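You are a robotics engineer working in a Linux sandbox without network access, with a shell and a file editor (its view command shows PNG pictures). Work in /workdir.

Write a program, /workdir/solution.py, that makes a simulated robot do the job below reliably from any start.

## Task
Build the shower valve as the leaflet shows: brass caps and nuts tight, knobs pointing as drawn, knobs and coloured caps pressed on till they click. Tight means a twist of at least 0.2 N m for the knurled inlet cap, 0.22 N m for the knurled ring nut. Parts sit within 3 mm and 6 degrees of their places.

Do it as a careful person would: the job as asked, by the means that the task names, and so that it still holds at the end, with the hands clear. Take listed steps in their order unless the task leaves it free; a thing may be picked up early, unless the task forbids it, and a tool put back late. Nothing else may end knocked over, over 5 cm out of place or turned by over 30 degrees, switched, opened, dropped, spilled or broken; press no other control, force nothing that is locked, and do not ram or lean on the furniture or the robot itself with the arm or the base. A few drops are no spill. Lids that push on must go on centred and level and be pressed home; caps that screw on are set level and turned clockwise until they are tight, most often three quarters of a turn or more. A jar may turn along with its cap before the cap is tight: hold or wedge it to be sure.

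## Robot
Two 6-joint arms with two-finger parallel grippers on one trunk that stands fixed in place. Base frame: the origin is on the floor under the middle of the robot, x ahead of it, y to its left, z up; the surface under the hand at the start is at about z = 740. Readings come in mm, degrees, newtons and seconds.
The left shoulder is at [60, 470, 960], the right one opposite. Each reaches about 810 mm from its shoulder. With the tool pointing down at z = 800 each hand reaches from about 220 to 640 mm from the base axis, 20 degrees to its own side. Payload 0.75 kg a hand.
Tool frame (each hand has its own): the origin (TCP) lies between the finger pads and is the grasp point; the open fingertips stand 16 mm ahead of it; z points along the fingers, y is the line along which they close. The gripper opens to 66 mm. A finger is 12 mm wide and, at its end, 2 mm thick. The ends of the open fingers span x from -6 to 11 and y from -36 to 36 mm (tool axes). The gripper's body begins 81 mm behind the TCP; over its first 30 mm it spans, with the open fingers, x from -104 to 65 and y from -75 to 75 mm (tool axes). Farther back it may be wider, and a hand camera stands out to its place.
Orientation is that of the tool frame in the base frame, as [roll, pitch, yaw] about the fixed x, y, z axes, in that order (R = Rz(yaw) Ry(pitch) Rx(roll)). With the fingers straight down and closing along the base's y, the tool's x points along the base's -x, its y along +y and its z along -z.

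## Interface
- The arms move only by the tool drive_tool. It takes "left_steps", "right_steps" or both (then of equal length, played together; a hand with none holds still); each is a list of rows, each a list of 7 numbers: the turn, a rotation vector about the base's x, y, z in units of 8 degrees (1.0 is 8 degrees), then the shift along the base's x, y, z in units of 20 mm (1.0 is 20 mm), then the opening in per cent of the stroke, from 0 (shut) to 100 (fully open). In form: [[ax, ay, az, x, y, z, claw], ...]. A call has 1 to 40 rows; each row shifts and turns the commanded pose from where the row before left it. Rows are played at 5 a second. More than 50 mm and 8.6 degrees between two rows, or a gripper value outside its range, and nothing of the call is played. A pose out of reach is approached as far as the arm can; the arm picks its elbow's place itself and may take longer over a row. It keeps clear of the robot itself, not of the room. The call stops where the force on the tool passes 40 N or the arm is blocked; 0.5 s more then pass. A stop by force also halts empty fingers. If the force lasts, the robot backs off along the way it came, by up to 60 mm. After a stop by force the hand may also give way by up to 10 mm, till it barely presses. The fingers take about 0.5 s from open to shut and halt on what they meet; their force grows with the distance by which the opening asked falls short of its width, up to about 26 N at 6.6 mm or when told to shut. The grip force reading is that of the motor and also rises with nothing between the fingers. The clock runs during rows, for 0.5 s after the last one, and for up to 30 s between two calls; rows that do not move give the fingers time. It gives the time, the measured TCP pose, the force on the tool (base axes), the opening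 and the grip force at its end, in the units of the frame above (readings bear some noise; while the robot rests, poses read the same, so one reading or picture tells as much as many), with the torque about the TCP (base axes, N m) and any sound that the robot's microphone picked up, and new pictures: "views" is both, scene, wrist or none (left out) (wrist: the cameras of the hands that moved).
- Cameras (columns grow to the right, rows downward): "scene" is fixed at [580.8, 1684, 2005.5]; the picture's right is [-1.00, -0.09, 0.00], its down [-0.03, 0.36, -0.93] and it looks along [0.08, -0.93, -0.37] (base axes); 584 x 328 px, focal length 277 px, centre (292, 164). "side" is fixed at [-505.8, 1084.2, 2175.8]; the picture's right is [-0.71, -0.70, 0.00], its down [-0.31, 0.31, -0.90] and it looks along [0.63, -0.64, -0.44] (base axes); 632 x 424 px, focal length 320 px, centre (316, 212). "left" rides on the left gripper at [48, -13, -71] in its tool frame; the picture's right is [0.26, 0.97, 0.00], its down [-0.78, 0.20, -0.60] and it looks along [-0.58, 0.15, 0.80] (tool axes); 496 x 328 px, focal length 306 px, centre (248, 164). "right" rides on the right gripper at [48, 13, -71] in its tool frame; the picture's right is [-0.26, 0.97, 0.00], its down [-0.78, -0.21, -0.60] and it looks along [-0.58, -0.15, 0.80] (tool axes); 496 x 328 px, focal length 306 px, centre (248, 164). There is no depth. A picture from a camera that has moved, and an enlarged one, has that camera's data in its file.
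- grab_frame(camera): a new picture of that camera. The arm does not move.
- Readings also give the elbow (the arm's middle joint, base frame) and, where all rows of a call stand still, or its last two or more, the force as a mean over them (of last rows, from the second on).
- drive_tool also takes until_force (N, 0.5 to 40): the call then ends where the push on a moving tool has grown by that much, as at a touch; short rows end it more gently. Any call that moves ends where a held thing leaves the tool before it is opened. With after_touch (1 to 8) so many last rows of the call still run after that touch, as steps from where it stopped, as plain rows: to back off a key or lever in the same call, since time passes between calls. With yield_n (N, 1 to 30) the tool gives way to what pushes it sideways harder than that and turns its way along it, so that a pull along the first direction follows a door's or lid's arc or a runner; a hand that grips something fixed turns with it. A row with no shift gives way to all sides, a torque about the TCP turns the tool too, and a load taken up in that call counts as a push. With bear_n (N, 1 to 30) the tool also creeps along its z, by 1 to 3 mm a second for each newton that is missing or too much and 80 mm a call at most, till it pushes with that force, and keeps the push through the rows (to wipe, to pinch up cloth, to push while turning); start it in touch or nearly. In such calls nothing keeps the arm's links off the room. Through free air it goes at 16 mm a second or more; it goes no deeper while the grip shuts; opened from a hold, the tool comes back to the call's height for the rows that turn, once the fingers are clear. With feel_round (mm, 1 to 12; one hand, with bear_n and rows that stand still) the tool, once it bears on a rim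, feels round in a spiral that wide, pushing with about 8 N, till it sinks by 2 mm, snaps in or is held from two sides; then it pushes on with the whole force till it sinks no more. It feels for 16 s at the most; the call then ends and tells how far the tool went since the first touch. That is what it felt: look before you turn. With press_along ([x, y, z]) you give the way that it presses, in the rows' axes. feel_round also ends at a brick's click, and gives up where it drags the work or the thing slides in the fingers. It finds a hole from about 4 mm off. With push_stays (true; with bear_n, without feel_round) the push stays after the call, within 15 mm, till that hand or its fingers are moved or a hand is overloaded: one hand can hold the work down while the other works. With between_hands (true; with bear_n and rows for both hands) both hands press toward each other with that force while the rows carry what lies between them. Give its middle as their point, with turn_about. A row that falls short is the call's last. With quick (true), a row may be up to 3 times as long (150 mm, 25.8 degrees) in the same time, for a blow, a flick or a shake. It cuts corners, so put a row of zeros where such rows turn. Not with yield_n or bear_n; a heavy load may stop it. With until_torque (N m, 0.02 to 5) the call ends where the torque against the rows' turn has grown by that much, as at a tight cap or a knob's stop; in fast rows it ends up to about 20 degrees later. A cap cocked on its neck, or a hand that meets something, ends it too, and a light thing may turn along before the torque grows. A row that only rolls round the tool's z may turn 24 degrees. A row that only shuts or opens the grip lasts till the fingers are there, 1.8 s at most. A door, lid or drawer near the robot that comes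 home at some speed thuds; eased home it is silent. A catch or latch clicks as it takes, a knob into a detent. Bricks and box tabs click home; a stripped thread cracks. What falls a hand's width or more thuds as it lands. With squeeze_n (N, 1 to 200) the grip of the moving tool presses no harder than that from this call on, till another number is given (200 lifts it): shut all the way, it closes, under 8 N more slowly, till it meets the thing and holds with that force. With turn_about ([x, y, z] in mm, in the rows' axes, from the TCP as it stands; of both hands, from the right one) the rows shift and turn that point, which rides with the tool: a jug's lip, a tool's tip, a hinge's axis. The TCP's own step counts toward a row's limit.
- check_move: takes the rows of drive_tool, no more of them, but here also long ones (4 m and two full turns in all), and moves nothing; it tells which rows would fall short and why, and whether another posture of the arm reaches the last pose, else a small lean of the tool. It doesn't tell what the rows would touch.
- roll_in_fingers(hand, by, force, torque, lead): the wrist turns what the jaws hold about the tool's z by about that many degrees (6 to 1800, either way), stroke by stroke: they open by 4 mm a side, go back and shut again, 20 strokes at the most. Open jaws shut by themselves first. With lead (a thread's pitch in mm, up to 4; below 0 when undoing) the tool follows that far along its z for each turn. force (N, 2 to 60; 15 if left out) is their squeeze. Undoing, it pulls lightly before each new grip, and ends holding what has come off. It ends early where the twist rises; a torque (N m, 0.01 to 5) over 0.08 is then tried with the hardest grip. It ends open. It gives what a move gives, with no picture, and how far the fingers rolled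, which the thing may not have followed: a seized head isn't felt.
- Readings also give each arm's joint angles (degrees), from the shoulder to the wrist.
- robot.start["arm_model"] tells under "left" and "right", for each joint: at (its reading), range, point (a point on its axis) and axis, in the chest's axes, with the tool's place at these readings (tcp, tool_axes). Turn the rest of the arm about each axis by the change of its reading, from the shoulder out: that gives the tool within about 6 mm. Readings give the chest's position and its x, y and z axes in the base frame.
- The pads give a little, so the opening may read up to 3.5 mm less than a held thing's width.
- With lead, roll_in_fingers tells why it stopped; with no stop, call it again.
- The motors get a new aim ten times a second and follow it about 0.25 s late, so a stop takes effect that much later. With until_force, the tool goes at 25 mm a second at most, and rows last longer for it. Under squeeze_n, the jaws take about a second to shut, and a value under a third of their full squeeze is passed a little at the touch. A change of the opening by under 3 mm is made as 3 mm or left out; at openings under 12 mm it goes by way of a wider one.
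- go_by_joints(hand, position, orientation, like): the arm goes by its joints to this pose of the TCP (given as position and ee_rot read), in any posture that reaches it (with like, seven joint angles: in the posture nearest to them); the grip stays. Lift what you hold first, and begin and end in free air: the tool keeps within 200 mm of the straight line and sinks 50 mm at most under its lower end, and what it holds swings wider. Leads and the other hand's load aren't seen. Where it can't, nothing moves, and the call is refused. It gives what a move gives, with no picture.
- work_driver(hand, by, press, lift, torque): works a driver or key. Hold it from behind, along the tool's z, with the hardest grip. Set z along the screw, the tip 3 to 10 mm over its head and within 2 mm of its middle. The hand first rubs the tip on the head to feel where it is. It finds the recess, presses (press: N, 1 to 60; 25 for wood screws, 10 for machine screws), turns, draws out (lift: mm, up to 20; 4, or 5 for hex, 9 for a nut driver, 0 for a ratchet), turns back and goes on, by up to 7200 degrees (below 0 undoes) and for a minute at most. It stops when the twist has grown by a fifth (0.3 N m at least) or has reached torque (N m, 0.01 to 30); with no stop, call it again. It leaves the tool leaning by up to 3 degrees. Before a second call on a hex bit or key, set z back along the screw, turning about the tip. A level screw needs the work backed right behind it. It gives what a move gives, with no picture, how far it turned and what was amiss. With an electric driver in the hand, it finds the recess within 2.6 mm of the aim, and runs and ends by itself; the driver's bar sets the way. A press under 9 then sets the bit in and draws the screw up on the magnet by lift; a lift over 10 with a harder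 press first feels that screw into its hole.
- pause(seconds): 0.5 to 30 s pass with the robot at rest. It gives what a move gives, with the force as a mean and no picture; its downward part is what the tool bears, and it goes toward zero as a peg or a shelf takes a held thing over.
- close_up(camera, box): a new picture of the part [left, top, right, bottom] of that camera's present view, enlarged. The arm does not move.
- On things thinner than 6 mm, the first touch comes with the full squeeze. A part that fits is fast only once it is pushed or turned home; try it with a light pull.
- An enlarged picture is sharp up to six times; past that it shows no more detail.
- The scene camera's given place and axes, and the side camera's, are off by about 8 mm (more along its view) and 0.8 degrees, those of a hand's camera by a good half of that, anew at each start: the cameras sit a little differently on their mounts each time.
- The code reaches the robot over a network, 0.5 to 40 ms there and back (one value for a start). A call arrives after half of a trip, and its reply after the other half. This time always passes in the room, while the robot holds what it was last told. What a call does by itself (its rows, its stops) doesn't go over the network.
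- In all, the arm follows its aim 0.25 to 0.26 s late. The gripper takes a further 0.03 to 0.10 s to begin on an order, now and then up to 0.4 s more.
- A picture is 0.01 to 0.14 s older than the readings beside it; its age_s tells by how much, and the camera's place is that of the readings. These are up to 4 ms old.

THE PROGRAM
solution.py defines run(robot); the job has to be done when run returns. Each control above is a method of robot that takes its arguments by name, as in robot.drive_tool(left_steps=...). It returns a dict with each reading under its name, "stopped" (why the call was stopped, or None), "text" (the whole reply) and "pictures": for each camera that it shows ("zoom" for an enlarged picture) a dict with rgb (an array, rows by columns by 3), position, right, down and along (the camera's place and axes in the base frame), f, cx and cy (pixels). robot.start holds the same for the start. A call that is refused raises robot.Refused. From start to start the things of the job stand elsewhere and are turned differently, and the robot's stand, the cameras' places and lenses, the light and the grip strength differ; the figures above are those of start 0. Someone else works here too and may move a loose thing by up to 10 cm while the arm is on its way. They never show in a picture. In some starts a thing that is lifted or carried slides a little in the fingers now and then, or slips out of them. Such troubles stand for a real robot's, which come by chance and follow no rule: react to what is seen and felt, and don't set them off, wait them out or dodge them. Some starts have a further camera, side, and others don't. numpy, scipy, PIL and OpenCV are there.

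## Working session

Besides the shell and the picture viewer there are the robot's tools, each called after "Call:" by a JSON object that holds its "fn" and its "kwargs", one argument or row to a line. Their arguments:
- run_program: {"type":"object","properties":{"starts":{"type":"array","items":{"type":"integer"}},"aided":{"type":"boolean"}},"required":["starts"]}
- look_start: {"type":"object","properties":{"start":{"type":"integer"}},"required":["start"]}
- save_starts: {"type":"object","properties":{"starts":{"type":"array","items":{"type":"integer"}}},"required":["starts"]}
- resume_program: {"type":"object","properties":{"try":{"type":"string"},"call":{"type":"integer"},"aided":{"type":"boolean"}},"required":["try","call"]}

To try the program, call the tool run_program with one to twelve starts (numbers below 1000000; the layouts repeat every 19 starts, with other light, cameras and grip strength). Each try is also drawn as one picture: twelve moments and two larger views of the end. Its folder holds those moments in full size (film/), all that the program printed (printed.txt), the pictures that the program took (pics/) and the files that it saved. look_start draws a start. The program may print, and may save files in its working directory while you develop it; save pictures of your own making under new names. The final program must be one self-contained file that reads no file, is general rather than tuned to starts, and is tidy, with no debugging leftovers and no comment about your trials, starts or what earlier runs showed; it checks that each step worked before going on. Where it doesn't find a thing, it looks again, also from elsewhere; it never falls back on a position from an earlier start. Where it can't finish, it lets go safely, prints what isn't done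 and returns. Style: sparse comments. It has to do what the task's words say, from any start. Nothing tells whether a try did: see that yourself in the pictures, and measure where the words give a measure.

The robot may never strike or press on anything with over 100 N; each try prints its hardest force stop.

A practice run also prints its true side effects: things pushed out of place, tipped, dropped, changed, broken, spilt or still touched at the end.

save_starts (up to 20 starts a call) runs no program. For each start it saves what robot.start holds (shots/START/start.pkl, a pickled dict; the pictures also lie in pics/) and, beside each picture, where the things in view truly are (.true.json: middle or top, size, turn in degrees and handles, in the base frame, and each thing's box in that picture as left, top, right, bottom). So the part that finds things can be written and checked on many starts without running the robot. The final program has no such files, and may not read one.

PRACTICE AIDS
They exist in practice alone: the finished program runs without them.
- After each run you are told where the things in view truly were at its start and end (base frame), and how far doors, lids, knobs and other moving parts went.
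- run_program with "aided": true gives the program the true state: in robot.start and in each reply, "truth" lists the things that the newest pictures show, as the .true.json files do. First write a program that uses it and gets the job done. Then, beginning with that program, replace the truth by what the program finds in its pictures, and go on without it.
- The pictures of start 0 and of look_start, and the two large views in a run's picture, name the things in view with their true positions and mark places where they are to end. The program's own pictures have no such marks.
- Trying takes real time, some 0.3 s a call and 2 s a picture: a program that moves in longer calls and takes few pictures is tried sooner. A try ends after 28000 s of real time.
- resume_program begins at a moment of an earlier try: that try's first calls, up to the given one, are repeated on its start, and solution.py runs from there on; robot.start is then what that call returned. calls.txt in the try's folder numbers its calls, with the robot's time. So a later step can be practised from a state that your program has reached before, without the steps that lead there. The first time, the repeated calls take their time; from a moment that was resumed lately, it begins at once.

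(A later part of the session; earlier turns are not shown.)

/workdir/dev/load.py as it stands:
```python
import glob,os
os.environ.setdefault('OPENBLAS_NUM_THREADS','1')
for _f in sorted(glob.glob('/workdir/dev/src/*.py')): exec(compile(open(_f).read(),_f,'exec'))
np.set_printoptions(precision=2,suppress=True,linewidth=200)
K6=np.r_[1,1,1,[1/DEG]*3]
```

View /tmp/m.png

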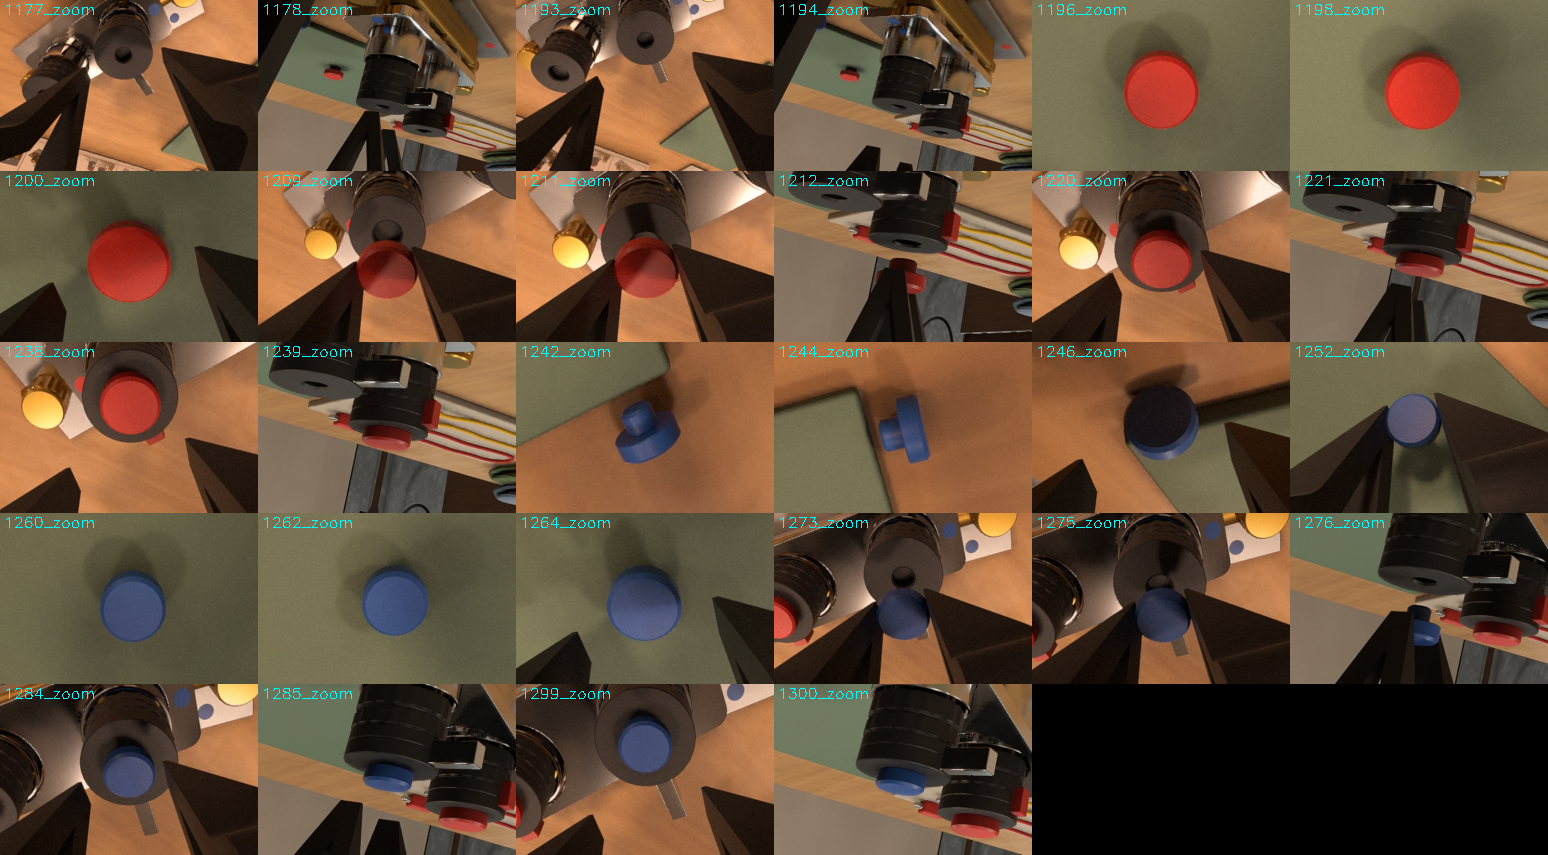

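```bash
cd /workdir/dev; cat src/e_things.py src/z_run.py
```

```text
# ------------------------------------------------------------------ things

TABLE, BOARD = 740.0, 748.0
INLET, SOCKET = 102.0, 38.0

MAT_SHAPE = Shape(boxes=[((-135, -125, 0), (135, 125, 8), MAT)], lines=frame(135, 125, 7.6), spacing=6)


def body_shape(fitted=()):
    """The valve body (x from red to blue, the dots toward -y) with the steps done so far."""
    tubes, lines = [], frame(124.5, 44.6, 4.7)
    for side, bore, dot in ((-1, 14.7, RED), (1, 11.7, BLUE)):
        tubes += [(side * SOCKET, 0, 50.3, 60, bore, 17.5, BRASS), (side * SOCKET, 0, 34.2, 50.3, bore, 20.1, BRASS),
                  (side * INLET, 0, 25.8, 39.5, 7.3, 10.2, BRASS), (side * INLET, 0, 8, 25.8, 7.3, 13.5, BRASS),
                  (side * 69, 0, 34.2, 47.9, 0, 3.3, BRASS), (0, side * 20, 34.2, 47.9, 0, 3.3, BRASS),
                  (side * 90, -32, 5, 5.2, 0, 5.75, dot)]
    boxes = [((-125, -45, 0), (125, 45, 5), GREY), ((-75, -26, 5), (75, 26, 34.2), BRASS),
             ((-125, -10, 8), (125, 10, 24), BRASS), ((28, 0, 9), (48, 54, 29), BRASS)]
    for kind, at in fitted:
        shape, d = kind.shape, np.array([at, 0, kind.seat])
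        tubes += [(x + at, y, z0 + kind.seat, z1 + kind.seat, *rest) for x, y, z0, z1, *rest in shape.tubes]
        boxes += [(lo + d, hi + d, material) for lo, hi, material in shape.boxes]
        lines += [(a + d, b + d) for a, b in shape.lines]
    return Shape(tubes, boxes, lines, spacing=3)


def hand_shape(width):
    """Boxes round the fingers and the housing, in the tool frame."""
    boxes = [((-104, -75, -140), (65, 75, -81), DARK)]
    for z1, z0 in zip((17, 10, 3, -5, -15, -30, -50), (10, 3, -5, -15, -30, -50, -81)):
        t = (16 - z0) / 40
        for side in (1, -1):
            y0, y1 = sorted(side * (width / 2 + np.array([1 + 4 * t, 3 + 17.1 * t])))
            boxes.append(((-2 - 14.8 * t, y0, z0), (9 + 8.2 * t, y1, z1), DARK))
    return Shape(boxes=boxes, lines=frame(65, 75, -81), spacing=40)


def finger_points(width):
    points = []
    for z in (16, 12, 7, 1, -6, -14, -24, -36, -50, -66):
        t = (16 - z) / 40
        points += [(x, side * (width / 2 + y), z) for x in np.linspace(-1.3 - 14.8 * t, 8.3 + 8.2 * t, 3 + int(2 * t))
                   for y in (4.1 * t, 2.4 + 17.1 * t) for side in (1, -1)]
    return np.array(points)


HOUSING = np.array([(x, y, -81) for x in np.linspace(-104, 65, 9) for y in np.linspace(-75, 75, 8)]
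                   + [(x, y, -69) for x in (35, 62) for y in (-35, 0, 35)])


STAND = Shape([(60, y, 830, 1050, 0, 100, DARK) for y in (470, -470)], [((-200, -640, 600), (178, 640, 832), DARK)],
              spacing=200)
HULL = np.array([(x, side * y, z) for side in (1, -1) for x, y, z in (
    (0, 36, 6), (0, 60, -46), (0, 52, -90), (-86, 30, -108), (52, 15, -88), (0, 40, -200))])


def stand_room(poses):
    """For each tool pose, how far the hand is from the robot's own stand."""
    return STAND.distance(HULL @ poses[:, :3, :3].transpose(0, 2, 1) + poses[:, None, :3, 3]).min(1)


def clearance(points, poses, things):
    """For each pose, the least distance from points that ride with it to these things."""
    P = points @ poses[:, :3, :3].transpose(0, 2, 1) + poses[:, None, :3, 3]
    least = P[..., 2] - TABLE
    for shape, T in things:
        Q = apply(inv(T), P)
        near = ((Q > shape.low - 25) & (Q < shape.high + 25)).all(-1)
        least[near] = np.minimum(least[near], shape.distance(Q[near]))
    return least.min(1)


def lug(half, reach, root, z0, z1, material):
    """A box that stands out toward -y, and its edges."""
    lines = [((x, -reach, z), (x, -root, z)) for x in (half, -half) for z in (z0, z1)]
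    lines += [((x, -reach, z0), (x, -reach, z1)) for x in (half, -half)]
    lines += [((-half, -reach, z), (half, -reach, z)) for z in (z0, z1)]
    return dict(boxes=[((-half, -reach, z0), (half, 1 - root, z1), material)], lines=lines)


class Kind:
    """A sort of part, with z up from its foot.

    grip: the height at which the fingertips hold it, and its width there.
    way: its foot's heights over the table where it meets the body, where it is let go, and at the end.
    press: the height of the face that is pressed home, and the fingers' opening for that."""

    def __init__(self, name, rings, grip, way, press=None, torque=None, bevel=0.3, spacing=1.6, key=None):
        self.name, self.press, self.torque, self.keyed = name, press, torque, key is not None
        (self.tips, self.width), (self.entry, self.start, self.seat) = grip, way
        tubes = [row if len(row) == 7 else (0, 0, *row) for row in rings]
        self.shape, self.loose = (Shape(tubes, bevel=bevel, spacing=spacing, **(key or {})) for _ in range(2))
        self.plain = Shape(tubes, bevel=bevel, spacing=spacing)
        self.height = self.shape.high[2]
        self.material = self.plain.stands_out = self.loose.stands_out = np.bincount(self.shape.materials).argmax()
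        self.heart = self.shape.points[self.shape.materials == self.material, 2].mean() * Z


def cartridge(name, r, material):
    rings = [(0, 4.4, 0, r, material), (4.4, 6.3, 0, r + 0.1, DARK), (6.3, 14.4, 0, r, material),
             (14.4, 16.3, 0, r + 0.1, DARK), (16.3, 25.8, 0, r, material), (25.8, 28.2, 0, 17.1, material),
             (28.2, 42.7, 0, 12.5, material), (42.7, 65, 0, 3.85, BRASS)]
    return Kind(name, rings, (30.5, 25), (60, 36.5, 34.3), (42.7, 15), bevel=0.1, key=lug(3, 16.95, r, 20.5, 28.4, RED))


def knob(name, hole, key):
    rings = [(8, 32, hole, 20.7, SLATE), (8, 22, 0, hole, SLATE), (0, 8, 14.5, 20.7, SLATE)]
    return Kind(name, rings, (9, 41), (92, 82.3, 81.1), (32, 24), bevel=0.35, key=key)


def index_cap(name, r, peg, material):
    rings = [(8.2, 14, 0, r, material), (0, 8.2, 0, peg, material)]
    return Kind(name, rings, (7.5, 2 * r), (113.1, 108.5, 105.4), (14, 0), bevel=0.1, spacing=1.2)


def cover_plate():
    lines = [((-72, y, 8), (72, y, 8)) for y in (29.6, -29.6)] + [((x, -24, 8), (x, 24, 8)) for x in (77.6, -77.6)]
    for x in (SOCKET, -SOCKET):
        rim = ring(x, 0, 8, 23.7, 32)[:, :3]
        lines += list(zip(rim, np.roll(rim, 1, axis=0)))
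    boxes = [((x0, y0, 0), (x1, y1, 7.9), GREY) for x0, x1, y0, y1 in (
        (-78, -62, -24, 24), (-14, 14, -24, 24), (62, 78, -24, 24), (-78, 78, -30, -24), (-78, 78, 24, 30))]
    dots = [(-70, 0, 8, 8.2, 0, 5, RED), (70, 0, 8, 8.2, 0, 5, BLUE)]
    return Kind("cover plate", dots, (-5, 60), (79.5, 50, 48.1), spacing=2.5, key=dict(boxes=boxes, lines=lines))


CHECK = Kind("check valve", [(6.1, 24, 0, 7.1, WHITE), (0, 3.9, 0, 7.1, WHITE), (3.9, 6.1, 0, 7.2, DARK),
                             (24, 24.1, 0, 4.5, GREEN)], (10, 14), (39.5, 33, 26.3), (24, 0), spacing=1)
INLET_CAP = Kind("inlet cap", [(0, 19.4, 10.7, 13.7, BRASS), (19.4, 24, 0, 13, BRASS)],
                 (7, 27), (39.5, 35, 30.3), torque=0.2, bevel=0.4)
THERMOSTAT = cartridge("thermostat cartridge", 13.9, WHITE)
FLOW = cartridge("flow cartridge", 10.9, BLUE)
CARTRIDGES = (THERMOSTAT, FLOW)
NUT = Kind("ring nut", [(0, 12.5, 17.5, 19.7, BRASS), (12.5, 16, 12.9, 19.5, BRASS)],
           (3, 40), (64.5, 56, 51.6), torque=0.22, bevel=0.05)
STOP = Kind("stop ring", [(0, 9, 4.1, 10.9, BRASS), (9, 10, 5.2, 10.8, BRASS)],
            (2, 22), (99.5, 79, 77.8), bevel=0, spacing=1.2)
SLEEVE = Kind("sleeve", [(0, 45, 21.1, 22.7, CHROME)], (18, 45), (67.6, 37, 34.5), bevel=0.05, spacing=2.2)
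PLATE = cover_plate()
TEMPERATURE = knob("temperature knob", 7.9, lug(4.4, 25.4, 20.7, 16.2, 28.4, RED))
LEVER = knob("lever knob", 5.9, lug(3.8, 41.9, 20.7, 20.3, 29.5, CHROME))
RED_CAP = index_cap("red cap", 12.4, 5, RED)
BLUE_CAP = index_cap("blue cap", 10.5, 3.5, BLUE)
CLICKING = (TEMPERATURE, LEVER, RED_CAP, BLUE_CAP)

INNER_STEPS = [(CHECK, -INLET), (CHECK, INLET), (INLET_CAP, -INLET), (INLET_CAP, INLET),
               (THERMOSTAT, -SOCKET), (FLOW, SOCKET), (NUT, -SOCKET), (NUT, SOCKET), (STOP, -SOCKET)]
TRIM_STEPS = [(SLEEVE, -SOCKET), (SLEEVE, SOCKET), (PLATE, 0.0), (TEMPERATURE, -SOCKET), (LEVER, SOCKET),
              (RED_CAP, -SOCKET), (BLUE_CAP, SOCKET)]
STEPS = INNER_STEPS + TRIM_STEPS
BODY_SHAPE = body_shape()


class Part:
    key_hidden = False

    def __init__(self, kind, T, astray=False):
        self.kind, self.shape, self.T, self.astray = kind, kind.shape, T, astray

    def middle(self):
        return apply(self.T, self.shape.middle)

    def tilt(self):
        return angle(self.T[:3, 2], Z)

    def awkwardness(self):
        """Parts that were lost or badly set come first, then the upright ones."""
        return self.tilt() - 4 * self.astray


def run(robot):
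    job = Job(robot)
    try:
        job.bench.take_stock()
        for step in STEPS:
            job.complete(step)
    except Exception as trouble:
        print("Stopped:", trouble)
    undone = [step[0].name for step in STEPS if step not in job.bench.fitted]
    job.withdraw(bool(undone))
    print("Not done: " + ", ".join(undone) if undone else "The shower valve is built.")
```

View /workdir/runs/053_start205/film.png

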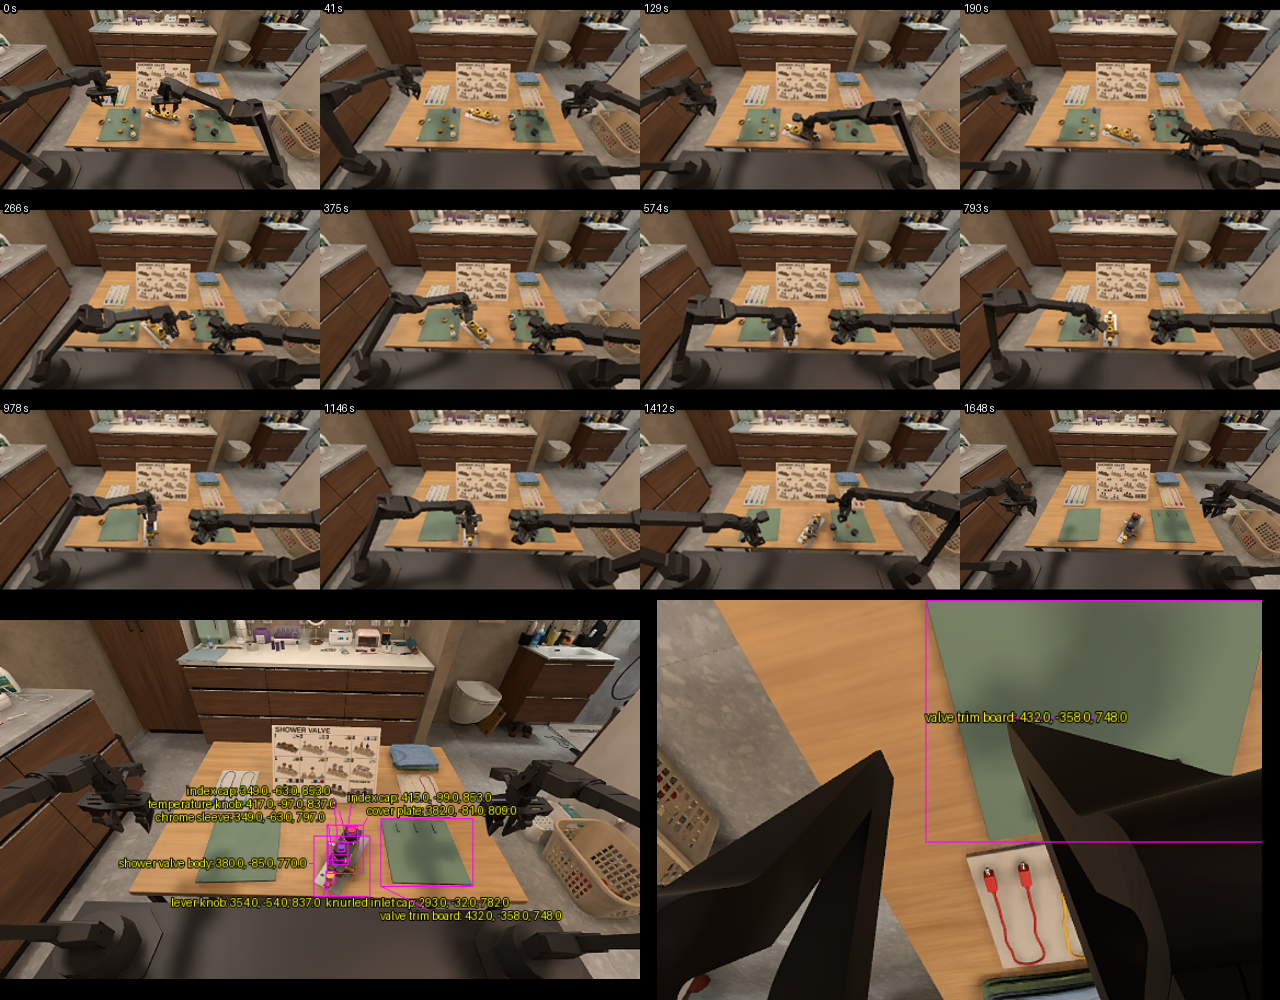

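```bash
cd /workdir/dev; ls ../runs/053_start205/film; tail -150 ../runs/053_start205/calls.txt | cut -c1-150 | head -5; python - <<'E'
import cv2,numpy as np
r='/workdir/runs/053_start205/pics/'
import glob
ims=[cv2.imread(glob.glob(r+f'{n}_*.png')[0]) for n in (1107,1167,1194,1239,1276,1300)]
print([i.shape for i in ims])
cv2.imwrite('/tmp/m.png',np.vstack([np.hstack(ims[:3]),np.hstack(ims[3:])]))
E
```

```text
00_0s.png
01_41s.png
02_129s.png
03_190s.png
04_266s.png
05_375s.png
06_574s.png
07_793s.png
08_978s.png
09_1146s.png
10_1412s.png
11_1648s.png
1094 1462.5 s close_up
1095 1465.7 s drive_tool
1096 1465.7 s close_up
1097 1473.7 s drive_tool
1098 1473.7 s close_up
[(328, 496, 3), (328, 496, 3), (328, 496, 3), (328, 496, 3), (328, 496, 3), (328, 496, 3)]
```

View /tmp/m.png

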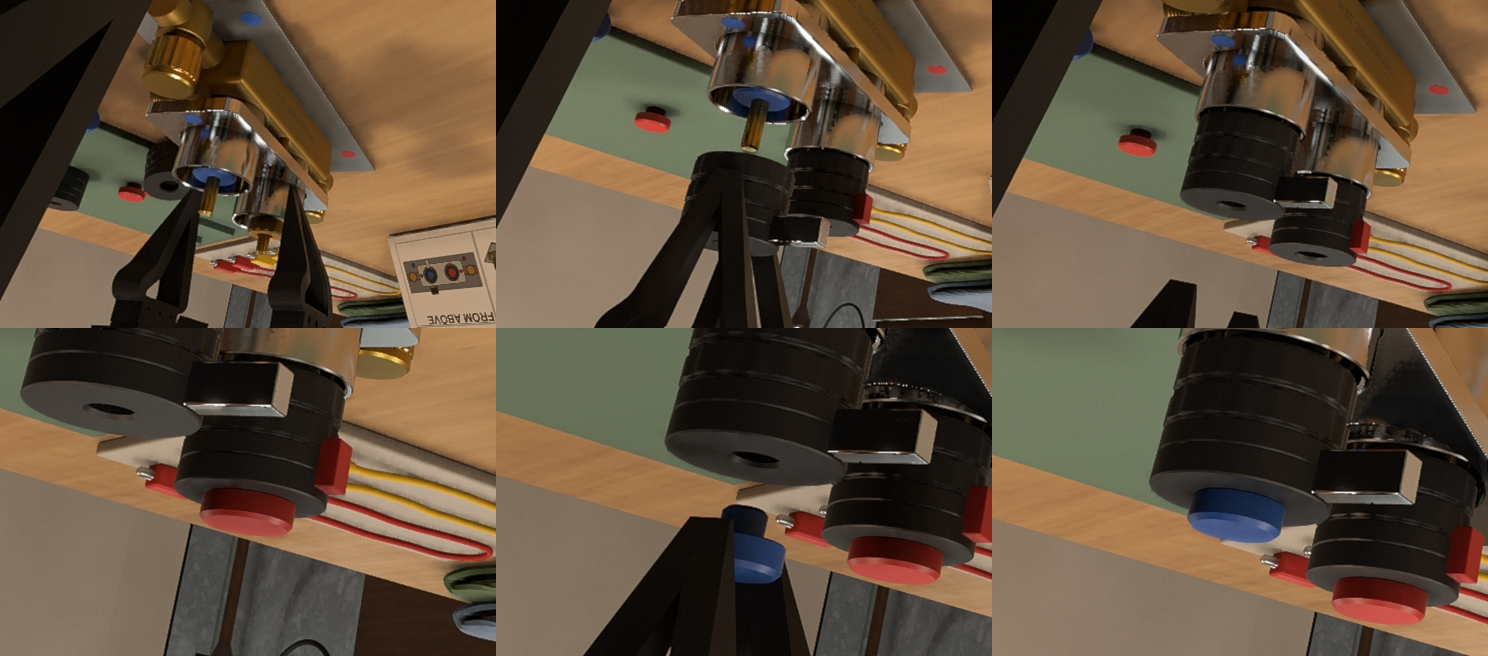

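```bash
cd /workdir/dev; awk '$1>=1170' ../runs/053_start205/calls.txt | cut -c1-120 | paste - - - ; python - <<'E'
import json,glob,numpy as np
r='/workdir/runs/053_start205/pics/'
for n in (1238,1239,1242,1244,1246,1252,1260,1262,1264,1273,1275,1276):
    j=json.load(open(glob.glob(r+f'{n}_*.json')[0]))
    print(n,{k:(np.round(v,2).tolist() if not isinstance(v,str) else v) for k,v in j.items() if k in('position','along','camera')})
E
cat exp.py; cat stub.py
```

```text
1170 1551.3 s drive_tool	1171 1552.6 s drive_tool	1172 1553.9 s drive_tool
1173 1555.2 s drive_tool	1174 1556.5 s drive_tool	1175 1557.8 s drive_tool
1176 1559.2 s drive_tool	1177 1560.1 s drive_tool	1178 1562.0 s drive_tool
1179 1562.9 s drive_tool	1180 1562.9 s close_up	1181 1563.0 s close_up
1182 1565.7 s drive_tool	1183 1565.7 s close_up	1184 1568.8 s drive_tool
1185 1568.8 s close_up	1186 1574.6 s drive_tool	1187 1574.6 s close_up
1188 1576.5 s drive_tool	1189 1577.8 s drive_tool	1190 1578.7 s drive_tool
1191 1580.2 s drive_tool	1192 1587.8 s drive_tool	1193 1587.8 s close_up
1194 1589.7 s drive_tool	1195 1591.0 s drive_tool	1196 1591.8 s drive_tool
1197 1592.5 s drive_tool	1198 1593.2 s drive_tool	1199 1594.9 s drive_tool
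1200 1598.4 s drive_tool	1201 1598.4 s close_up	1202 1601.7 s drive_tool
1203 1601.7 s close_up	1204 1605.8 s drive_tool	1205 1605.8 s close_up
1206 1607.2 s drive_tool	1207 1608.5 s drive_tool	1208 1609.2 s drive_tool
1209 1610.0 s drive_tool	1210 1610.7 s drive_tool	1211 1611.6 s drive_tool
1212 1613.1 s drive_tool	1213 1616.6 s drive_tool	1214 1616.6 s close_up
1215 1618.0 s drive_tool	1216 1618.0 s close_up	1217 1618.1 s close_up
1218 1619.6 s drive_tool	1219 1620.3 s drive_tool	1220 1621.6 s drive_tool
1221 1622.3 s drive_tool	1222 1623.1 s drive_tool	1223 1624.0 s drive_tool
1224 1625.5 s drive_tool	1225 1625.5 s close_up	1226 1625.5 s close_up
1227 1627.7 s drive_tool	1228 1628.6 s drive_tool	1229 1629.3 s drive_tool
1230 1630.0 s drive_tool	1231 1630.8 s drive_tool	1232 1631.5 s drive_tool
1233 1632.8 s drive_tool	1234 1634.1 s drive_tool	1235 1635.4 s drive_tool
1236 1636.8 s drive_tool	1237 1637.5 s drive_tool	1238 1639.4 s drive_tool
1239 1640.3 s drive_tool	1240 1640.3 s close_up	1241 1640.3 s close_up
1242 1644.2 s drive_tool	1243 1647.6 s drive_tool	
1238 {'position': [369.7, -130.5, 980.7], 'along': [0.56, 0.39, -0.74]}
1239 {'position': [189.1, 257.8, 944.9], 'along': [0.53, -0.65, -0.54]}
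1242 {'position': [278.4, -291.9, 972.8], 'along': [0.28, 0.62, -0.74]}
1244 {'position': [233.9, -207.2, 973.8], 'along': [0.56, -0.15, -0.81]}
1246 {'position': [323.0, -118.0, 807.3], 'along': [-0.24, -0.92, -0.3]}
1252 {'position': [344.9, -280.0, 872.3], 'along': [0.03, -0.12, -0.99]}
1260 {'position': [303.6, -360.7, 973.1], 'along': [0.44, 0.53, -0.73]}
1262 {'position': [281.4, -265.7, 971.9], 'along': [0.5, -0.29, -0.81]}
1264 {'position': [306.7, -304.9, 862.7], 'along': [0.58, 0.1, -0.81]}
1273 {'position': [312.0, -98.5, 974.8], 'along': [0.4, 0.45, -0.8]}
1275 {'position': [312.9, -97.3, 958.9], 'along': [0.4, 0.46, -0.79]}
1276 {'position': [189.1, 257.8, 944.9], 'along': [0.53, -0.65, -0.54]}
exec(open('/workdir/dev/load.py').read());exec(open('/workdir/dev/hooks.py').read())
import traceback
def play(robot,path=None,last=16):
    robot=RB[0]=Spy(robot);job=load_state(path,robot) if path else Job(robot);b=job.bench
    try:
        if not path:
            b.take_stock()
            note('parts',len(b.parts),[(p.kind.name,round(p.tilt()/DEG)) for p in b.parts if p.tilt()>10*DEG]);save_state('cal',job)
        for step in STEPS[len(b.fitted):last]:
            job.complete(step);note('DONE',STEPS.index(step),step[0].name);save_state(f's{STEPS.index(step)}',job)
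        job.withdraw(False)
    except Exception as e:
        note('FAILED',traceback.format_exc()[-900:])
    finally:
        print(len(b.fitted),'steps',round(robot.t),'s');dump(robot,b)
exec(open('/workdir/dev/exp.py').read())
def run(robot):
    play(robot)
```

```bash
cd /workdir/dev; cat src/h_plan.py src/g_bench.py
```

```text
# ---------------------------------------------------------------- planning

PAD = 3.0
PLUMB_REACH, LEAN_REACH = 572, 640
SPINS = np.arange(0, 360, 15) * DEG
FOOTPRINT = np.vstack([stroke(a, b, 12)[:, :3] for a, b in frame(125, 45, 4)] + [(28, 54, 12), (48, 54, 12)])


def endwise(G):
    """Whether a hold closes along the part's axis."""
    return abs(G[2, 1]) > 0.7


def thickness(kind, G):
    return kind.height if endwise(G) else kind.width


def opening(kind, G=np.eye(4), room=14):
    return min(thickness(kind, G) + room, STROKE)


def holds(kind, leans):
    """Tool poses in a part's frame that lean by these degrees, and what speaks against each."""
    found = []
    for lean in leans:
        R = rot(lean * DEG * Y) @ DOWN
        if lean == 0:
            found.append((pose((kind.tips + TIP) * Z - R @ (0 if kind.torque else PAD, 0, 0), R), 0))
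            continue
        for depth, cost in ((6, 0), (3.5, 0.7), (2, 2)):
            grip = min(kind.tips + (6 if abs(lean) > 30 else depth), kind.height - 3)
            if kind in CARTRIDGES:
                grip = kind.tips + depth * max(-R[2, 2], 0) + 7.5 * abs(R[0, 2])
            found.append((pose(grip * Z - R @ (PAD, 0, TIP - depth), R), cost))
            if kind in CARTRIDGES and abs(lean) >= 70:
                found.append((pose(11 * Z - R @ (PAD, 0, TIP - depth), R), cost + 1))
    return found


def end_holds(kind):
    """Tool poses that take a lying part by its two ends."""
    turns = [np.transpose([side * Y, side * Z, X]) for side in (1, -1)]
    return [(pose(kind.shape.middle - R @ (PAD, 0, TIP - depth), R), cost)
            for R in turns for depth, cost in ((kind.width / 2 - 4, 0), (kind.width / 2 - 7, 1))]


def strain(distances, most=PLUMB_REACH):
    """What speaks against working this far from the shoulder."""
    return (np.maximum(distances - 470, 0) / 55) ** 2 + np.maximum(distances - most, 0)


class Planner:
    """Chooses grasps and places on a bench."""

    def __init__(self, bench):
        self.bench, self.failed = bench, []

    def costs(self, arm, poses, width, things, rise=30):
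        """What speaks against each tool pose; infinite where it is out of reach or touches."""
        poses = np.array(poses)
        slant = np.arccos(np.clip(-poses[:, 2, 2], -1, 1))
        behind = poses[:, 0, 3] - 150 * poses[:, 0, 2] > self.bench.front() + 330
        room = np.minimum(stand_room(poses), stand_room(poses @ pose(-25 * Z)))
        costs = np.where((slant < 58 * DEG) & ~behind & (room > 14), (slant / (30 * DEG)) ** 2, np.inf)
        costs += np.maximum(28 - room, 0) / 4
        for T in self.failed:
            off = (poses - T)[:, :3]
            costs += 6 * ((norm(off[..., 3], axis=1) < 20) & (norm(off[..., :3], axis=(1, 2)) < 0.6))
        for points, least, ample in ((HOUSING, 3, 12), (finger_points(width), 0.8, 5)):
            i = np.flatnonzero(costs < np.inf)
            room = clearance(points, poses[i], things)
            costs[i] += np.where(room < least, np.inf, 2 * (np.maximum(ample - room, 0) / (ample - least)) ** 2)
        for i in np.flatnonzero(costs < np.inf):
            T = poses[i]
            margin = min(arm.margin(U) for U in (T, raised(T, rise), T @ pose(-25 * Z))) / DEG
            q = arm.joints(T)
            costs[i] += np.inf if margin < 2.5 else max(0, 12 - margin) ** 2 / 40 + 0.2 * (q[3] ** 2 + q[5] ** 2)
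        return costs

    def picks(self, arm, part, choice):
        """The possible grasps of a part among some holds, best first: cost, hold and spin about the part's axis."""
        kind = part.kind
        spins = (0, np.pi) if kind is PLATE else SPINS
        if part.tilt() > 10 * DEG and kind is not PLATE:
            spins = spins + heading(part.T[2, :3])
        options = [(G, cost, a) for G, cost in choice for a in spins]
        local = np.array([spun(a) @ G for G, _, a in options])
        costs = self.costs(arm, part.T @ local, opening(kind, local[0]), self.bench.things(part))
        costs += [cost for _, cost, _ in options]
        for room in (14, 5 if kind in CARTRIDGES else 3):
            i = np.flatnonzero(costs < np.inf)
            fingers = finger_points(opening(kind, local[0], room))
            apart = clearance(fingers, raised(local[i], 2 * TABLE), [(kind.shape, pose(2 * TABLE * Z))])
            costs[i[apart < 0.7]] = np.inf
        if kind in (TEMPERATURE, LEVER):
            costs += [3 * np.cos(a) ** 2 if abs(np.cos(a)) < 0.8 else np.inf for _, _, a in options]
        return sorted(((cost, G, a) for cost, (G, _, a) in zip(costs, options) if cost < np.inf), key=lambda p: p[0])

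    def direct(self, arm, part, home):
        """The best grasp that takes a part straight to its place: cost, grasp and the part's goal."""
        kind, best, things = part.kind, (np.inf, None, None), self.bench.things(part)
        known = {}
        for cost, G, a in self.picks(arm, part, holds(kind, range(-25, 26, 5))):
            if cost > best[0]:
                break
            spins = [a] if kind.keyed else SPINS
            key = id(G), spins[0]
            if key not in known:
                poses = [raised(home, kind.start - kind.seat) @ spun(b) @ G for b in spins]
                known[key] = self.costs(arm, poses, opening(kind, G, 8), things, 70)
            k = known[key].argmin()
            cost += known[key][k] + (angle(G[:3, 2], -Z) / (15 * DEG)) ** 2
            best = min(best, (cost, spun(a) @ G, home @ spun(spins[k] - a)), key=lambda b: b[0])
        return best

    def spots(self, arm, part, user):
        """A few free places, with what speaks against each: on the arm's board, or between the boards for the other."""
        bench = self.bench
        if user is arm:
            places = grid((-108, 108, -98, 98), 14)
            places = apply(bench.boards[bench.arms.index(arm)].T, np.c_[places, np.full(len(places), 8)])
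        else:
            places = grid((bench.front(), bench.front() + 280, -210, 210), 14)
            places = np.c_[places, [bench.floor(place) for place in places]]
        others = np.vstack([apply(T, shape.points[::9]) for shape, T in bench.things(part, False)]
                           + [apply(board.T, board.shape.edges[:, :3]) for board in bench.boards if user is not arm])
        room = norm(places[:, None, :2] - others[:, :2], axis=2).min(1) - part.shape.radius
        costs = np.where(room > 10, 60 / (np.maximum(room, 0) + 5), np.inf)
        costs += strain(np.maximum(arm.distance(places), user.distance(places))) + strain(800 - arm.distance(places))
        costs += norm(places - part.middle(), axis=1) / 250
        chosen = []
        for i in np.argsort(costs):
            if costs[i] < np.inf and len(chosen) < 7 and all(norm(places[i] - p) > 45 for p, _ in chosen):
                chosen.append((places[i], min(costs[i], 10 + costs[i] / 10)))
        return chosen

    def set_down(self, arm, part, G, lying, spots):
        """The best way to put a part down from a hold: cost and the tool's pose."""
        kind, things = part.kind, self.bench.things(part)
        spin = spun(heading(G[:, 2]) if endwise(G) else heading(G[:, 1]) - np.pi / 2)
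        lean = np.arctan2(-(inv(spin) @ G)[0, 2], -G[2, 2])
        stable = min(15 * DEG, 0.45 * np.arctan2(kind.plain.points[kind.plain.points[:, 2] < 1, 0].max(initial=9),
                                                 kind.height / 2))
        tilts = [-np.copysign(np.pi / 2, lean)] if lying else {-np.clip(lean, -t, t) for t in (0, stable / 2, stable)}
        options = []
        for tilt in tilts:
            for place, cost in spots:
                for yaw in SPINS[::2] + arm.outward(place):
                    R = rot(yaw * Z) @ rot(tilt * Y)
                    T = pose(place - R @ kind.shape.middle, R)
                    T = raised(T, place[2] - lowest(kind.plain if kind is not PLATE else kind.shape, T))
                    options.append((cost + (0 if lying else 2 * (tilt / stable) ** 2), T))
        if not options:
            return np.inf, None
        placed = np.array([T for _, T in options])
        G = inv(spin) @ G
        costs = self.costs(arm, placed @ G, opening(kind, G), things) + [cost for cost, _ in options]
        if lying:
            up = -np.sign(tilts[0])
            nexts = [holds(kind, [up * 50])[1][0], holds(kind, [up * 40])[1][0] @ pose((2 * PAD, 0, 0)) @ spun(np.pi)]
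            nexts += [holds(kind, [up * 40])[1][0], holds(kind, [up * 50])[1][0] @ pose((2 * PAD, 0, 0)) @ spun(np.pi)]
            costs += np.minimum(np.min([self.costs(arm, placed @ N, opening(kind), things) for N in nexts], axis=0), 30)
        return costs.min(), placed[costs.argmin()] @ G

    def restand(self, arm, part, user):
        """A grasp and a place to set the part down: upright if that can be done, else lying."""
        kind, spots = part.kind, self.spots(arm, part, user)
        sides = self.picks(arm, part, holds(kind, range(-140, 141, 5) if part.tilt() > 10 * DEG else range(-45, 46, 5)))
        ends = self.picks(arm, part, end_holds(kind)) if part.tilt() > 45 * DEG and kind.height < 50 else []
        best = (np.inf, None, None)
        for detour, picks in ((0, sides), (20, sides), (24, ends)):
            known = {}
            for cost, G, a in picks:
                lean = angle(G[:3, 2], -Z) / DEG
                if cost + detour + 2 < best[0] and len(known) < 14 and (40 < lean < 140 if detour else lean < 70):
                    if id(G) not in known:
                        known[id(G)] = self.set_down(arm, part, G, detour > 0, spots)
                    more, T = known[id(G)]
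                    best = min(best, (cost + detour + more, spun(a) @ G, T), key=lambda b: b[0])
        if best[0] == np.inf:
            raise Trouble(f"no way was found to grasp the {kind.name}")
        note("restand", best[0], angle(best[1][:3, 2], -Z) / DEG, best[2][:3, 3])
        return best[1:]

    def put_back(self, arm, part, G):
        """Where to set down a part that is held already."""
        spots = self.spots(arm, part, arm)
        for lying in (False, True):
            cost, T = self.set_down(arm, part, G, lying, spots)
            if cost < np.inf:
                return T @ inv(G)
        place = spots[0][0] if spots else part.middle()
        return pose(place, rot(arm.outward(place) * Z) @ DOWN) @ inv(G)

    def effort(self, poses, step, turning):
        """For body poses, what speaks against putting a step's part on, or against turning it."""
        arms, P = self.bench.arms, poses[:, :3, 3] + step[1] * poses[:, :3, 0]
        if turning:
            return strain(np.min([arm.distance(P) for arm in arms], axis=0))
        return strain(arms[step in TRIM_STEPS].distance(P), LEAN_REACH)

    def outlook(self, poses, step, turning):
        """The effort of the work at hand, and with less weight that of the work to come."""
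        costs = self.effort(poses, step, turning)
        for later in STEPS[STEPS.index(step):]:
            weight = 0.3 if (later in TRIM_STEPS) == (step in TRIM_STEPS) else 0.05
            for turning in (False, True)[:2 if later[0].torque else 1]:
                costs += weight * np.minimum(self.effort(poses, later, turning), 16)
        return costs

    def shift(self, step, turning):
        """The best way to slide the body into reach: arm, grasp and the body's new pose; or None."""
        bench, here = self.bench, self.bench.body.T
        d = np.array([(x, y, 0, 0, 0, a * DEG) for x, y in grid((-240, 72, -240, 240), 12) for a in range(-96, 97, 6)])
        poses = nudged(here, d, here[:3, 3])
        costs = self.outlook(poses, step, turning) + norm(d[:, :2], axis=1) / 100 + (d[:, 5] / (45 * DEG)) ** 2
        ahead = poses[:, 0, 3] - bench.front()
        ends, sides = np.abs(poses[:, 0, 0]), np.abs(poses[:, 0, 1])
        fine = (ahead > 125 * ends + 45 * sides - 55) & (ahead > INLET * ends - 15) & (ahead > 25)
        order = np.argsort(costs)
        order = order[(fine & (costs < self.outlook(here[None], step, turning) - 2))[order]]
        things = bench.things(bench.body)
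        lifted = [(shape, raised(T, 30)) for shape, T in things]
        start = clearance(FOOTPRINT + 30 * Z, here[None], lifted)[0]
        for t in (1, 0.5, 0.83, 0.67, 0.33, 0.17):
            if len(order):
                room = clearance(FOOTPRINT + 30 * Z, nudged(here, t * d[order], here[:3, 3]), lifted)
                order = order[room > min(start - 2 + 20 * t, 12)]
        grips = []
        for arm in bench.arms:
            options = [(pose((x, 0, 21) - R @ (PAD, 0, TIP - 5), R), (x / 20) ** 2)
                       for x in (0, -12, 12, -25, -40, 60, -60) for a in (0, np.pi) for lean in range(-40, 41, 5)
                       for R in [rot(a * Z) @ rot(lean * DEG * Y) @ DOWN]]
            found = self.costs(arm, [here @ G for G, _ in options], STROKE, bench.things()) + [c for _, c in options]
            grips += [(cost, arm, G) for cost, (G, _) in zip(found, options) if cost < np.inf]
        best = (np.inf, None)
        for cost, arm, G in sorted(grips, key=lambda g: g[0])[:24]:
            wrists = poses[order] @ G @ (0, 0, -HAND, 1)
            for i in order[arm.distance(wrists) < PLUMB_REACH + 10][:200]:
                if cost + costs[i] >= best[0]:
                    break
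                way = nudged(here, np.outer((1, 0.67, 0.33, 0), d[i]), here[:3, 3]) @ G
                rolls = np.array([arm.joints(T)[5] for T in way])
                if np.ptp(rolls) < 2.5 and abs(rolls[0]) < 155 * DEG and min(map(arm.margin, way)) > 3 * DEG:
                    if self.costs(arm, way, STROKE, things).max() < np.inf:
                        best = (cost + costs[i], (arm, G, poses[i]))
        return best[1]

# --------------------------------------------------------------- the bench

MIDDLE = (260, 640, -240, 240)


class Bench:
    """What is known of the bench: the body, the boards and the loose parts."""

    def __init__(self, robot):
        self.robot = robot
        self.arms = [Arm(robot, "left"), Arm(robot, "right")]
        self.calibration = Calibration(self.arms)
        self.body, self.boards, self.parts = None, [], []
        self.busy, self.fitted = None, []

    def other(self, arm):
        return self.arms[arm is self.arms[0]]

    def reaching(self, arm, place):
        """This arm, unless a place is far from it and nearer to the other."""
        return self.other(arm) if arm.distance(place) > max(640, self.other(arm).distance(place)) else arm

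    def use(self, arm):
        """Clears the other arm out of the way."""
        other = self.other(arm)
        if self.busy is not arm and (self.busy is other or abs(other.tool()[1, 3]) < 380):
            other.park()
        self.busy = arm
        return arm

    def watch(self, arm):
        """Has the idle arm's camera look at the body from the side while this arm works on it."""
        other, centre = self.other(arm), apply(self.body.T, 60 * Z)
        for turn in (0, 15, -15, 30, -30, 45, -45):
            a = other.outward(centre) + other.side * turn * DEG
            way = np.array([np.cos(a), np.sin(a), 0])
            R = rot(a * Z) @ rot(-25 * DEG * Y) @ DOWN
            T = pose(centre - (300 + INLET * abs(way @ self.body.T[:3, 0])) * way + 150 * Z - R @ other.mount[:3, 3], R)
            if other.margin(T) > 3 * DEG:
                break
        if norm(gap(T, other.tool())[:3]) > 40:
            other.claw = 100.0
            other.travel(T, self.overhead() + 15)
        self.busy = arm
        return other

    def things(self, without=None, boards=True):
        """The shapes and poses of all that stands on the table."""
        things = [self.body] + self.boards * boards + self.parts
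        return [(thing.shape, thing.T) for thing in things if thing not in (None, without)]

    def front(self):
        """Where the boards begin: the table ends a little before, the leaflet stands behind them."""
        return np.mean([board.T[0, 3] for board in self.boards]) - 135

    def move(self, arm, T, load=None):
        """Travels to a pose, just high enough for the hand and its load to pass over all things."""
        points = np.vstack([finger_points(arm.width), finger_points(arm.claw * STROKE / 100), HOUSING])
        if load is not None:
            points = np.vstack([points, apply(load[1], load[0].points[::5])])
        self.use(arm)
        for floor in np.arange(BOARD + 45, 1000, 12):
            way = arm.route(T, floor)[6:36]
            if clearance(points, way, self.things()).min() > (28 if load else 20) and stand_room(way).min() > 14:
                break
        arm.travel(T, floor)

    def follow_body(self, arm, doubt):
        """Finds the body again near where it should be."""
        for turn, pitch in ((0, 0), (50, 10), (-50, 10)):
            view = self.look(arm, apply(self.body.T, 40 * Z), 260, turn, pitch)
            cover = variances((doubt, doubt, 1), (0.2, 0.2, doubt / 2))
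            T, met = locate(self.body.shape, [view], self.body.T, cover, reach=max(doubt, 2.5))
            T, met = locate(self.body.shape, [view], T, variances((2, 2, 1), (0.2, 0.2, 1)))
            note("follow", gap(T, self.body.T) * K6, met)
            if met > 0.3:
                return self.place_body(T)
            doubt *= 2
        self.place_body(self.find_body(arm, self.body.shape)[0])

    def place_body(self, T):
        self.body.T = raised(flat(T), TABLE - T[2, 3])

    def overhead(self):
        """A height for the TCP that is clear of all things."""
        return max(TABLE + self.body.shape.high[2] + 45, 872) if self.parts else 890

    def look(self, arm, point, distance, turn=0, pitch=0, roll=0, span=None):
        point = np.array(point, float)
        T = arm.viewpoint(point, distance, arm.side * turn, pitch, roll, self.overhead())
        arm.claw = 100.0
        self.use(arm).travel(T, self.overhead())
        return arm.picture(point if span else None, span)

    def find_body(self, arm, shape):
        """Searches the middle of the bench for the body, then makes sure which end is which."""
        for x, y, pitch in ((430, 40, -10), (400, -120, -10), (450, 190, -10), (330, 0, -25)):
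            view = self.look(arm, (x, arm.side * y, TABLE), 400, 0, pitch)
            poses, scores = sweep(shape, [view], MIDDLE, 10, np.arange(0, 360, 8) * DEG, TABLE, 8)
            rough = poses[scores.argmax()]
            view = self.look(arm, apply(rough, 30 * Z), 270, 0, 5)
            cover, blurs = variances((15, 15, 8), (2.5, 2.5, 5)), np.geomspace(10, 1, 15)
            fits = [hunt(shape, [view], rough @ spun(a), cover, blurs, n=300)[0] for a in (0, np.pi)]
            fits += [T @ spun(np.pi) for T in fits]
            fits = [align(shape, [view], T, (2, 1.5, 1), T, cover) for T in fits]
            T, _, met = max(fits, key=lambda f: merit([Sight(shape, view, f[0], 1500)], f[0][None], 1.5)[0])
            if met > 0.3:
                return T, view
        raise Trouble("the valve body was not found")

    def calibrate(self, arm):
        """Views of the body and of the arm's own board show how the arm really stands; gives the board's views."""
        views, fingers = [], False
        whole = self.look(arm, (420, arm.side * 320, TABLE), 430, 20, -15)
        arm.cast = whole.cast()
        if self.body is None:
            T, view = self.find_body(arm, BODY_SHAPE)
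            self.body = self.calibration.add(Mark(BODY_SHAPE, T))
            views.append(view)
        for shift in (0, 15, -15):
            for turn, pitch, roll, distance in ((-40, -15, 10, 230), (-80, 0, 0, 250), (10, -15, -10, 220),
                                                (50, 10, 10, 250), (90, 0, 0, 240)):
                views.append(self.look(arm, apply(self.body.T, 30 * Z), distance - shift, turn + shift, pitch, roll))
            fingers = fingers or self.calibration.measure_fingers([whole] + views)
            good = self.calibration.learn(views, self.body, (5, 2, 0.5))
            if fingers and good > 3:
                break
        if good < 3:
            raise Trouble(f"the {arm.hand} arm could not be calibrated")
        box = (300, 580, *sorted((arm.side * 130, arm.side * 520)))
        poses, scores = sweep(MAT_SHAPE, [whole], box, 7, np.arange(-12, 13, 2) * DEG, TABLE, 7, 200)
        board = self.calibration.add(Mark(MAT_SHAPE, poses[scores.argmax()], (8, 8, 2 * DEG)))
        self.boards.append(board)
        survey = self.survey(arm)
        self.calibration.learn([whole] + survey, board, (2, 0.7, 0.5))
        self.calibration.learn(views, self.body, (0.5,))
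        return survey

    def take_stock(self):
        """Calibrates both arms and then finds the parts in their views."""
        surveys = [self.calibrate(arm) for arm in self.arms]
        for arm in self.arms:
            self.parts += self.detect(surveys.pop(0), self.region(arm), self.missing(arm))

    def survey(self, arm):
        centre = self.boards[self.arms.index(arm)].T[:3, 3]
        return [self.look(arm, centre + (dx, arm.side * dy, 10), 290, turn, pitch) for dx, dy, turn, pitch in (
            (0, 0, 35, -15), (-130, 0, 50, -25), (-130, -140, 30, -10), (0, -150, 0, -20), (130, -140, -25, 0),
            (140, 0, 15, -10), (130, 140, -15, 0), (0, 150, -40, -10), (-130, 140, -30, -20))]

    def floor(self, place):
        """The height of what a part would rest on at a place."""
        P = np.r_[place[:2], TABLE]
        return BOARD if any((abs(apply(inv(board.T), P)[:2]) < (135, 125)).all() for board in self.boards) else TABLE

    def detect(self, views, box, kinds):
        """Finds parts of these kinds in a box, apart from those that are known."""
        places, maps = material_maps(views, box, self.body)
        table = open_table(places, maps, self.boards, self.body)
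        body, guesses = [(self.body.shape, self.body.T)], []
        for kind in dict.fromkeys(kinds):
            starts = list(outlines(kind, views, box, places, table)) if kind in (PLATE, SLEEVE) else []
            if kind is not PLATE:
                spots = blobs(DARK if kind is SLEEVE else kind.material, kind.width / 2, places, maps, table)
                starts += [pose((*spot, BOARD)) for spot in spots[:4 if kind is SLEEVE else None]]
            for T in starts:
                seen = best_views(views, T[:3, 3] + 15 * Z, min(kind.shape.radius, 70), 4)
                if seen:
                    T = recognise(kind, seen, T, self.floor(T[:3, 3]), RESTING, body, 2)
                    score, share = evidence(kind, seen, T, body)
                    part = Part(kind, T)
                    part.score, part.share = score, share
                    if share > 0.15 and all(overlap(part, other) < 5 for other in self.parts + [self.body]):
                        guesses.append((score, part))
        self.guesses = guesses
        return choose(guesses, kinds)

    def region(self, arm):
        """The box round an arm's board in which its parts may lie."""
        x, y = self.boards[self.arms.index(arm)].T[:2, 3]
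        return (x - 190, x + 200, *sorted((y - arm.side * 250, y + arm.side * 220)))

    def share(self, arm):
        return INNER_STEPS if arm is self.arms[0] else TRIM_STEPS

    def missing(self, arm):
        """The kinds of an arm's parts that are neither fitted nor known to lie somewhere."""
        kinds = [step[0] for step in self.share(arm) if step not in self.fitted]
        for part in self.parts:
            if part.kind in kinds:
                kinds.remove(part.kind)
        return kinds

    def search_near(self, arm, place, reach=170):
        x, y = np.clip(place[:2], (self.front() + 20, -580), (self.front() + 260, 580))
        kinds, arm = self.missing(arm), self.reaching(arm, (x, y))
        views = [self.look(arm, (x + dx, y + arm.side * dy, BOARD), 320, turn, pitch) for dx, dy, turn, pitch in (
            (0, 0, 0, -15), (-70, -70, 45, -15), (70, -70, -30, 0), (70, 70, 30, 0), (-70, 70, -45, -15))]
        self.parts += self.detect(views, (x - reach, x + reach, y - reach, y + reach), kinds)

    def search_board(self, arm):
        x0, x1, y0, y1 = self.region(arm)
        self.parts = [part for part in self.parts if part.kind not in dict(self.share(arm))
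                      or not (x0 < part.T[0, 3] < x1 and y0 < part.T[1, 3] < y1)]
        self.parts += self.detect(self.survey(arm), (x0, x1, y0, y1), self.missing(arm))

    def inspect(self, arm, part):
        """Measures a part closely from several sides; tells whether it is there."""
        radius = part.shape.radius
        views = [self.look(arm, part.middle(), max(175, 2.6 * radius), turn, 3, span=2 * radius + 30)
                 for turn in ((-100, 10, 120) if part.kind in CARTRIDGES else (-35, 45))]
        others = self.things(part, False)
        T, share = examine(part.kind, views, part.T, lowest(part.shape, part.T), others)
        if part.kind in CARTRIDGES:
            T, area = find_key(part.kind, views, T, others)
            part.key_hidden = area < 8
            note("key", area, heading(T[:, 0]) / DEG)
        note("inspect", part.kind.name, apply(T, part.shape.middle), angle(T[:3, 2], Z) / DEG, share, truth_near(part.kind, T))
        for view in views:
            show(view, [(part.shape, T)])
        if share > 0.45:
            part.T = T
            if part.kind is PLATE and not face_up(views, T):
                raise Trouble("the cover plate lies face down")
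        return share > 0.45

    def find(self, arm, kind):
        """A loose part of a kind, freshly measured; where it has gone, the search widens."""
        for tries in range(8):
            part = min((p for p in self.parts if p.kind is kind), key=Part.awkwardness, default=None)
            if part is not None:
                if self.inspect(self.reaching(arm, part.middle()), part):
                    return part
                self.parts.remove(part)
            note("SEARCH", kind.name, tries)
            if part is not None and tries < 2:
                self.search_near(arm, part.middle())
            elif tries in (0, 1, 2, 6):
                self.search_board(arm)
            elif tries < 6:
                self.search_near(arm, self.body.T[:3, 3] - (tries - 3) * arm.side * 170 * Y, 210)
        raise Trouble(f"the {kind.name} was not found")
```

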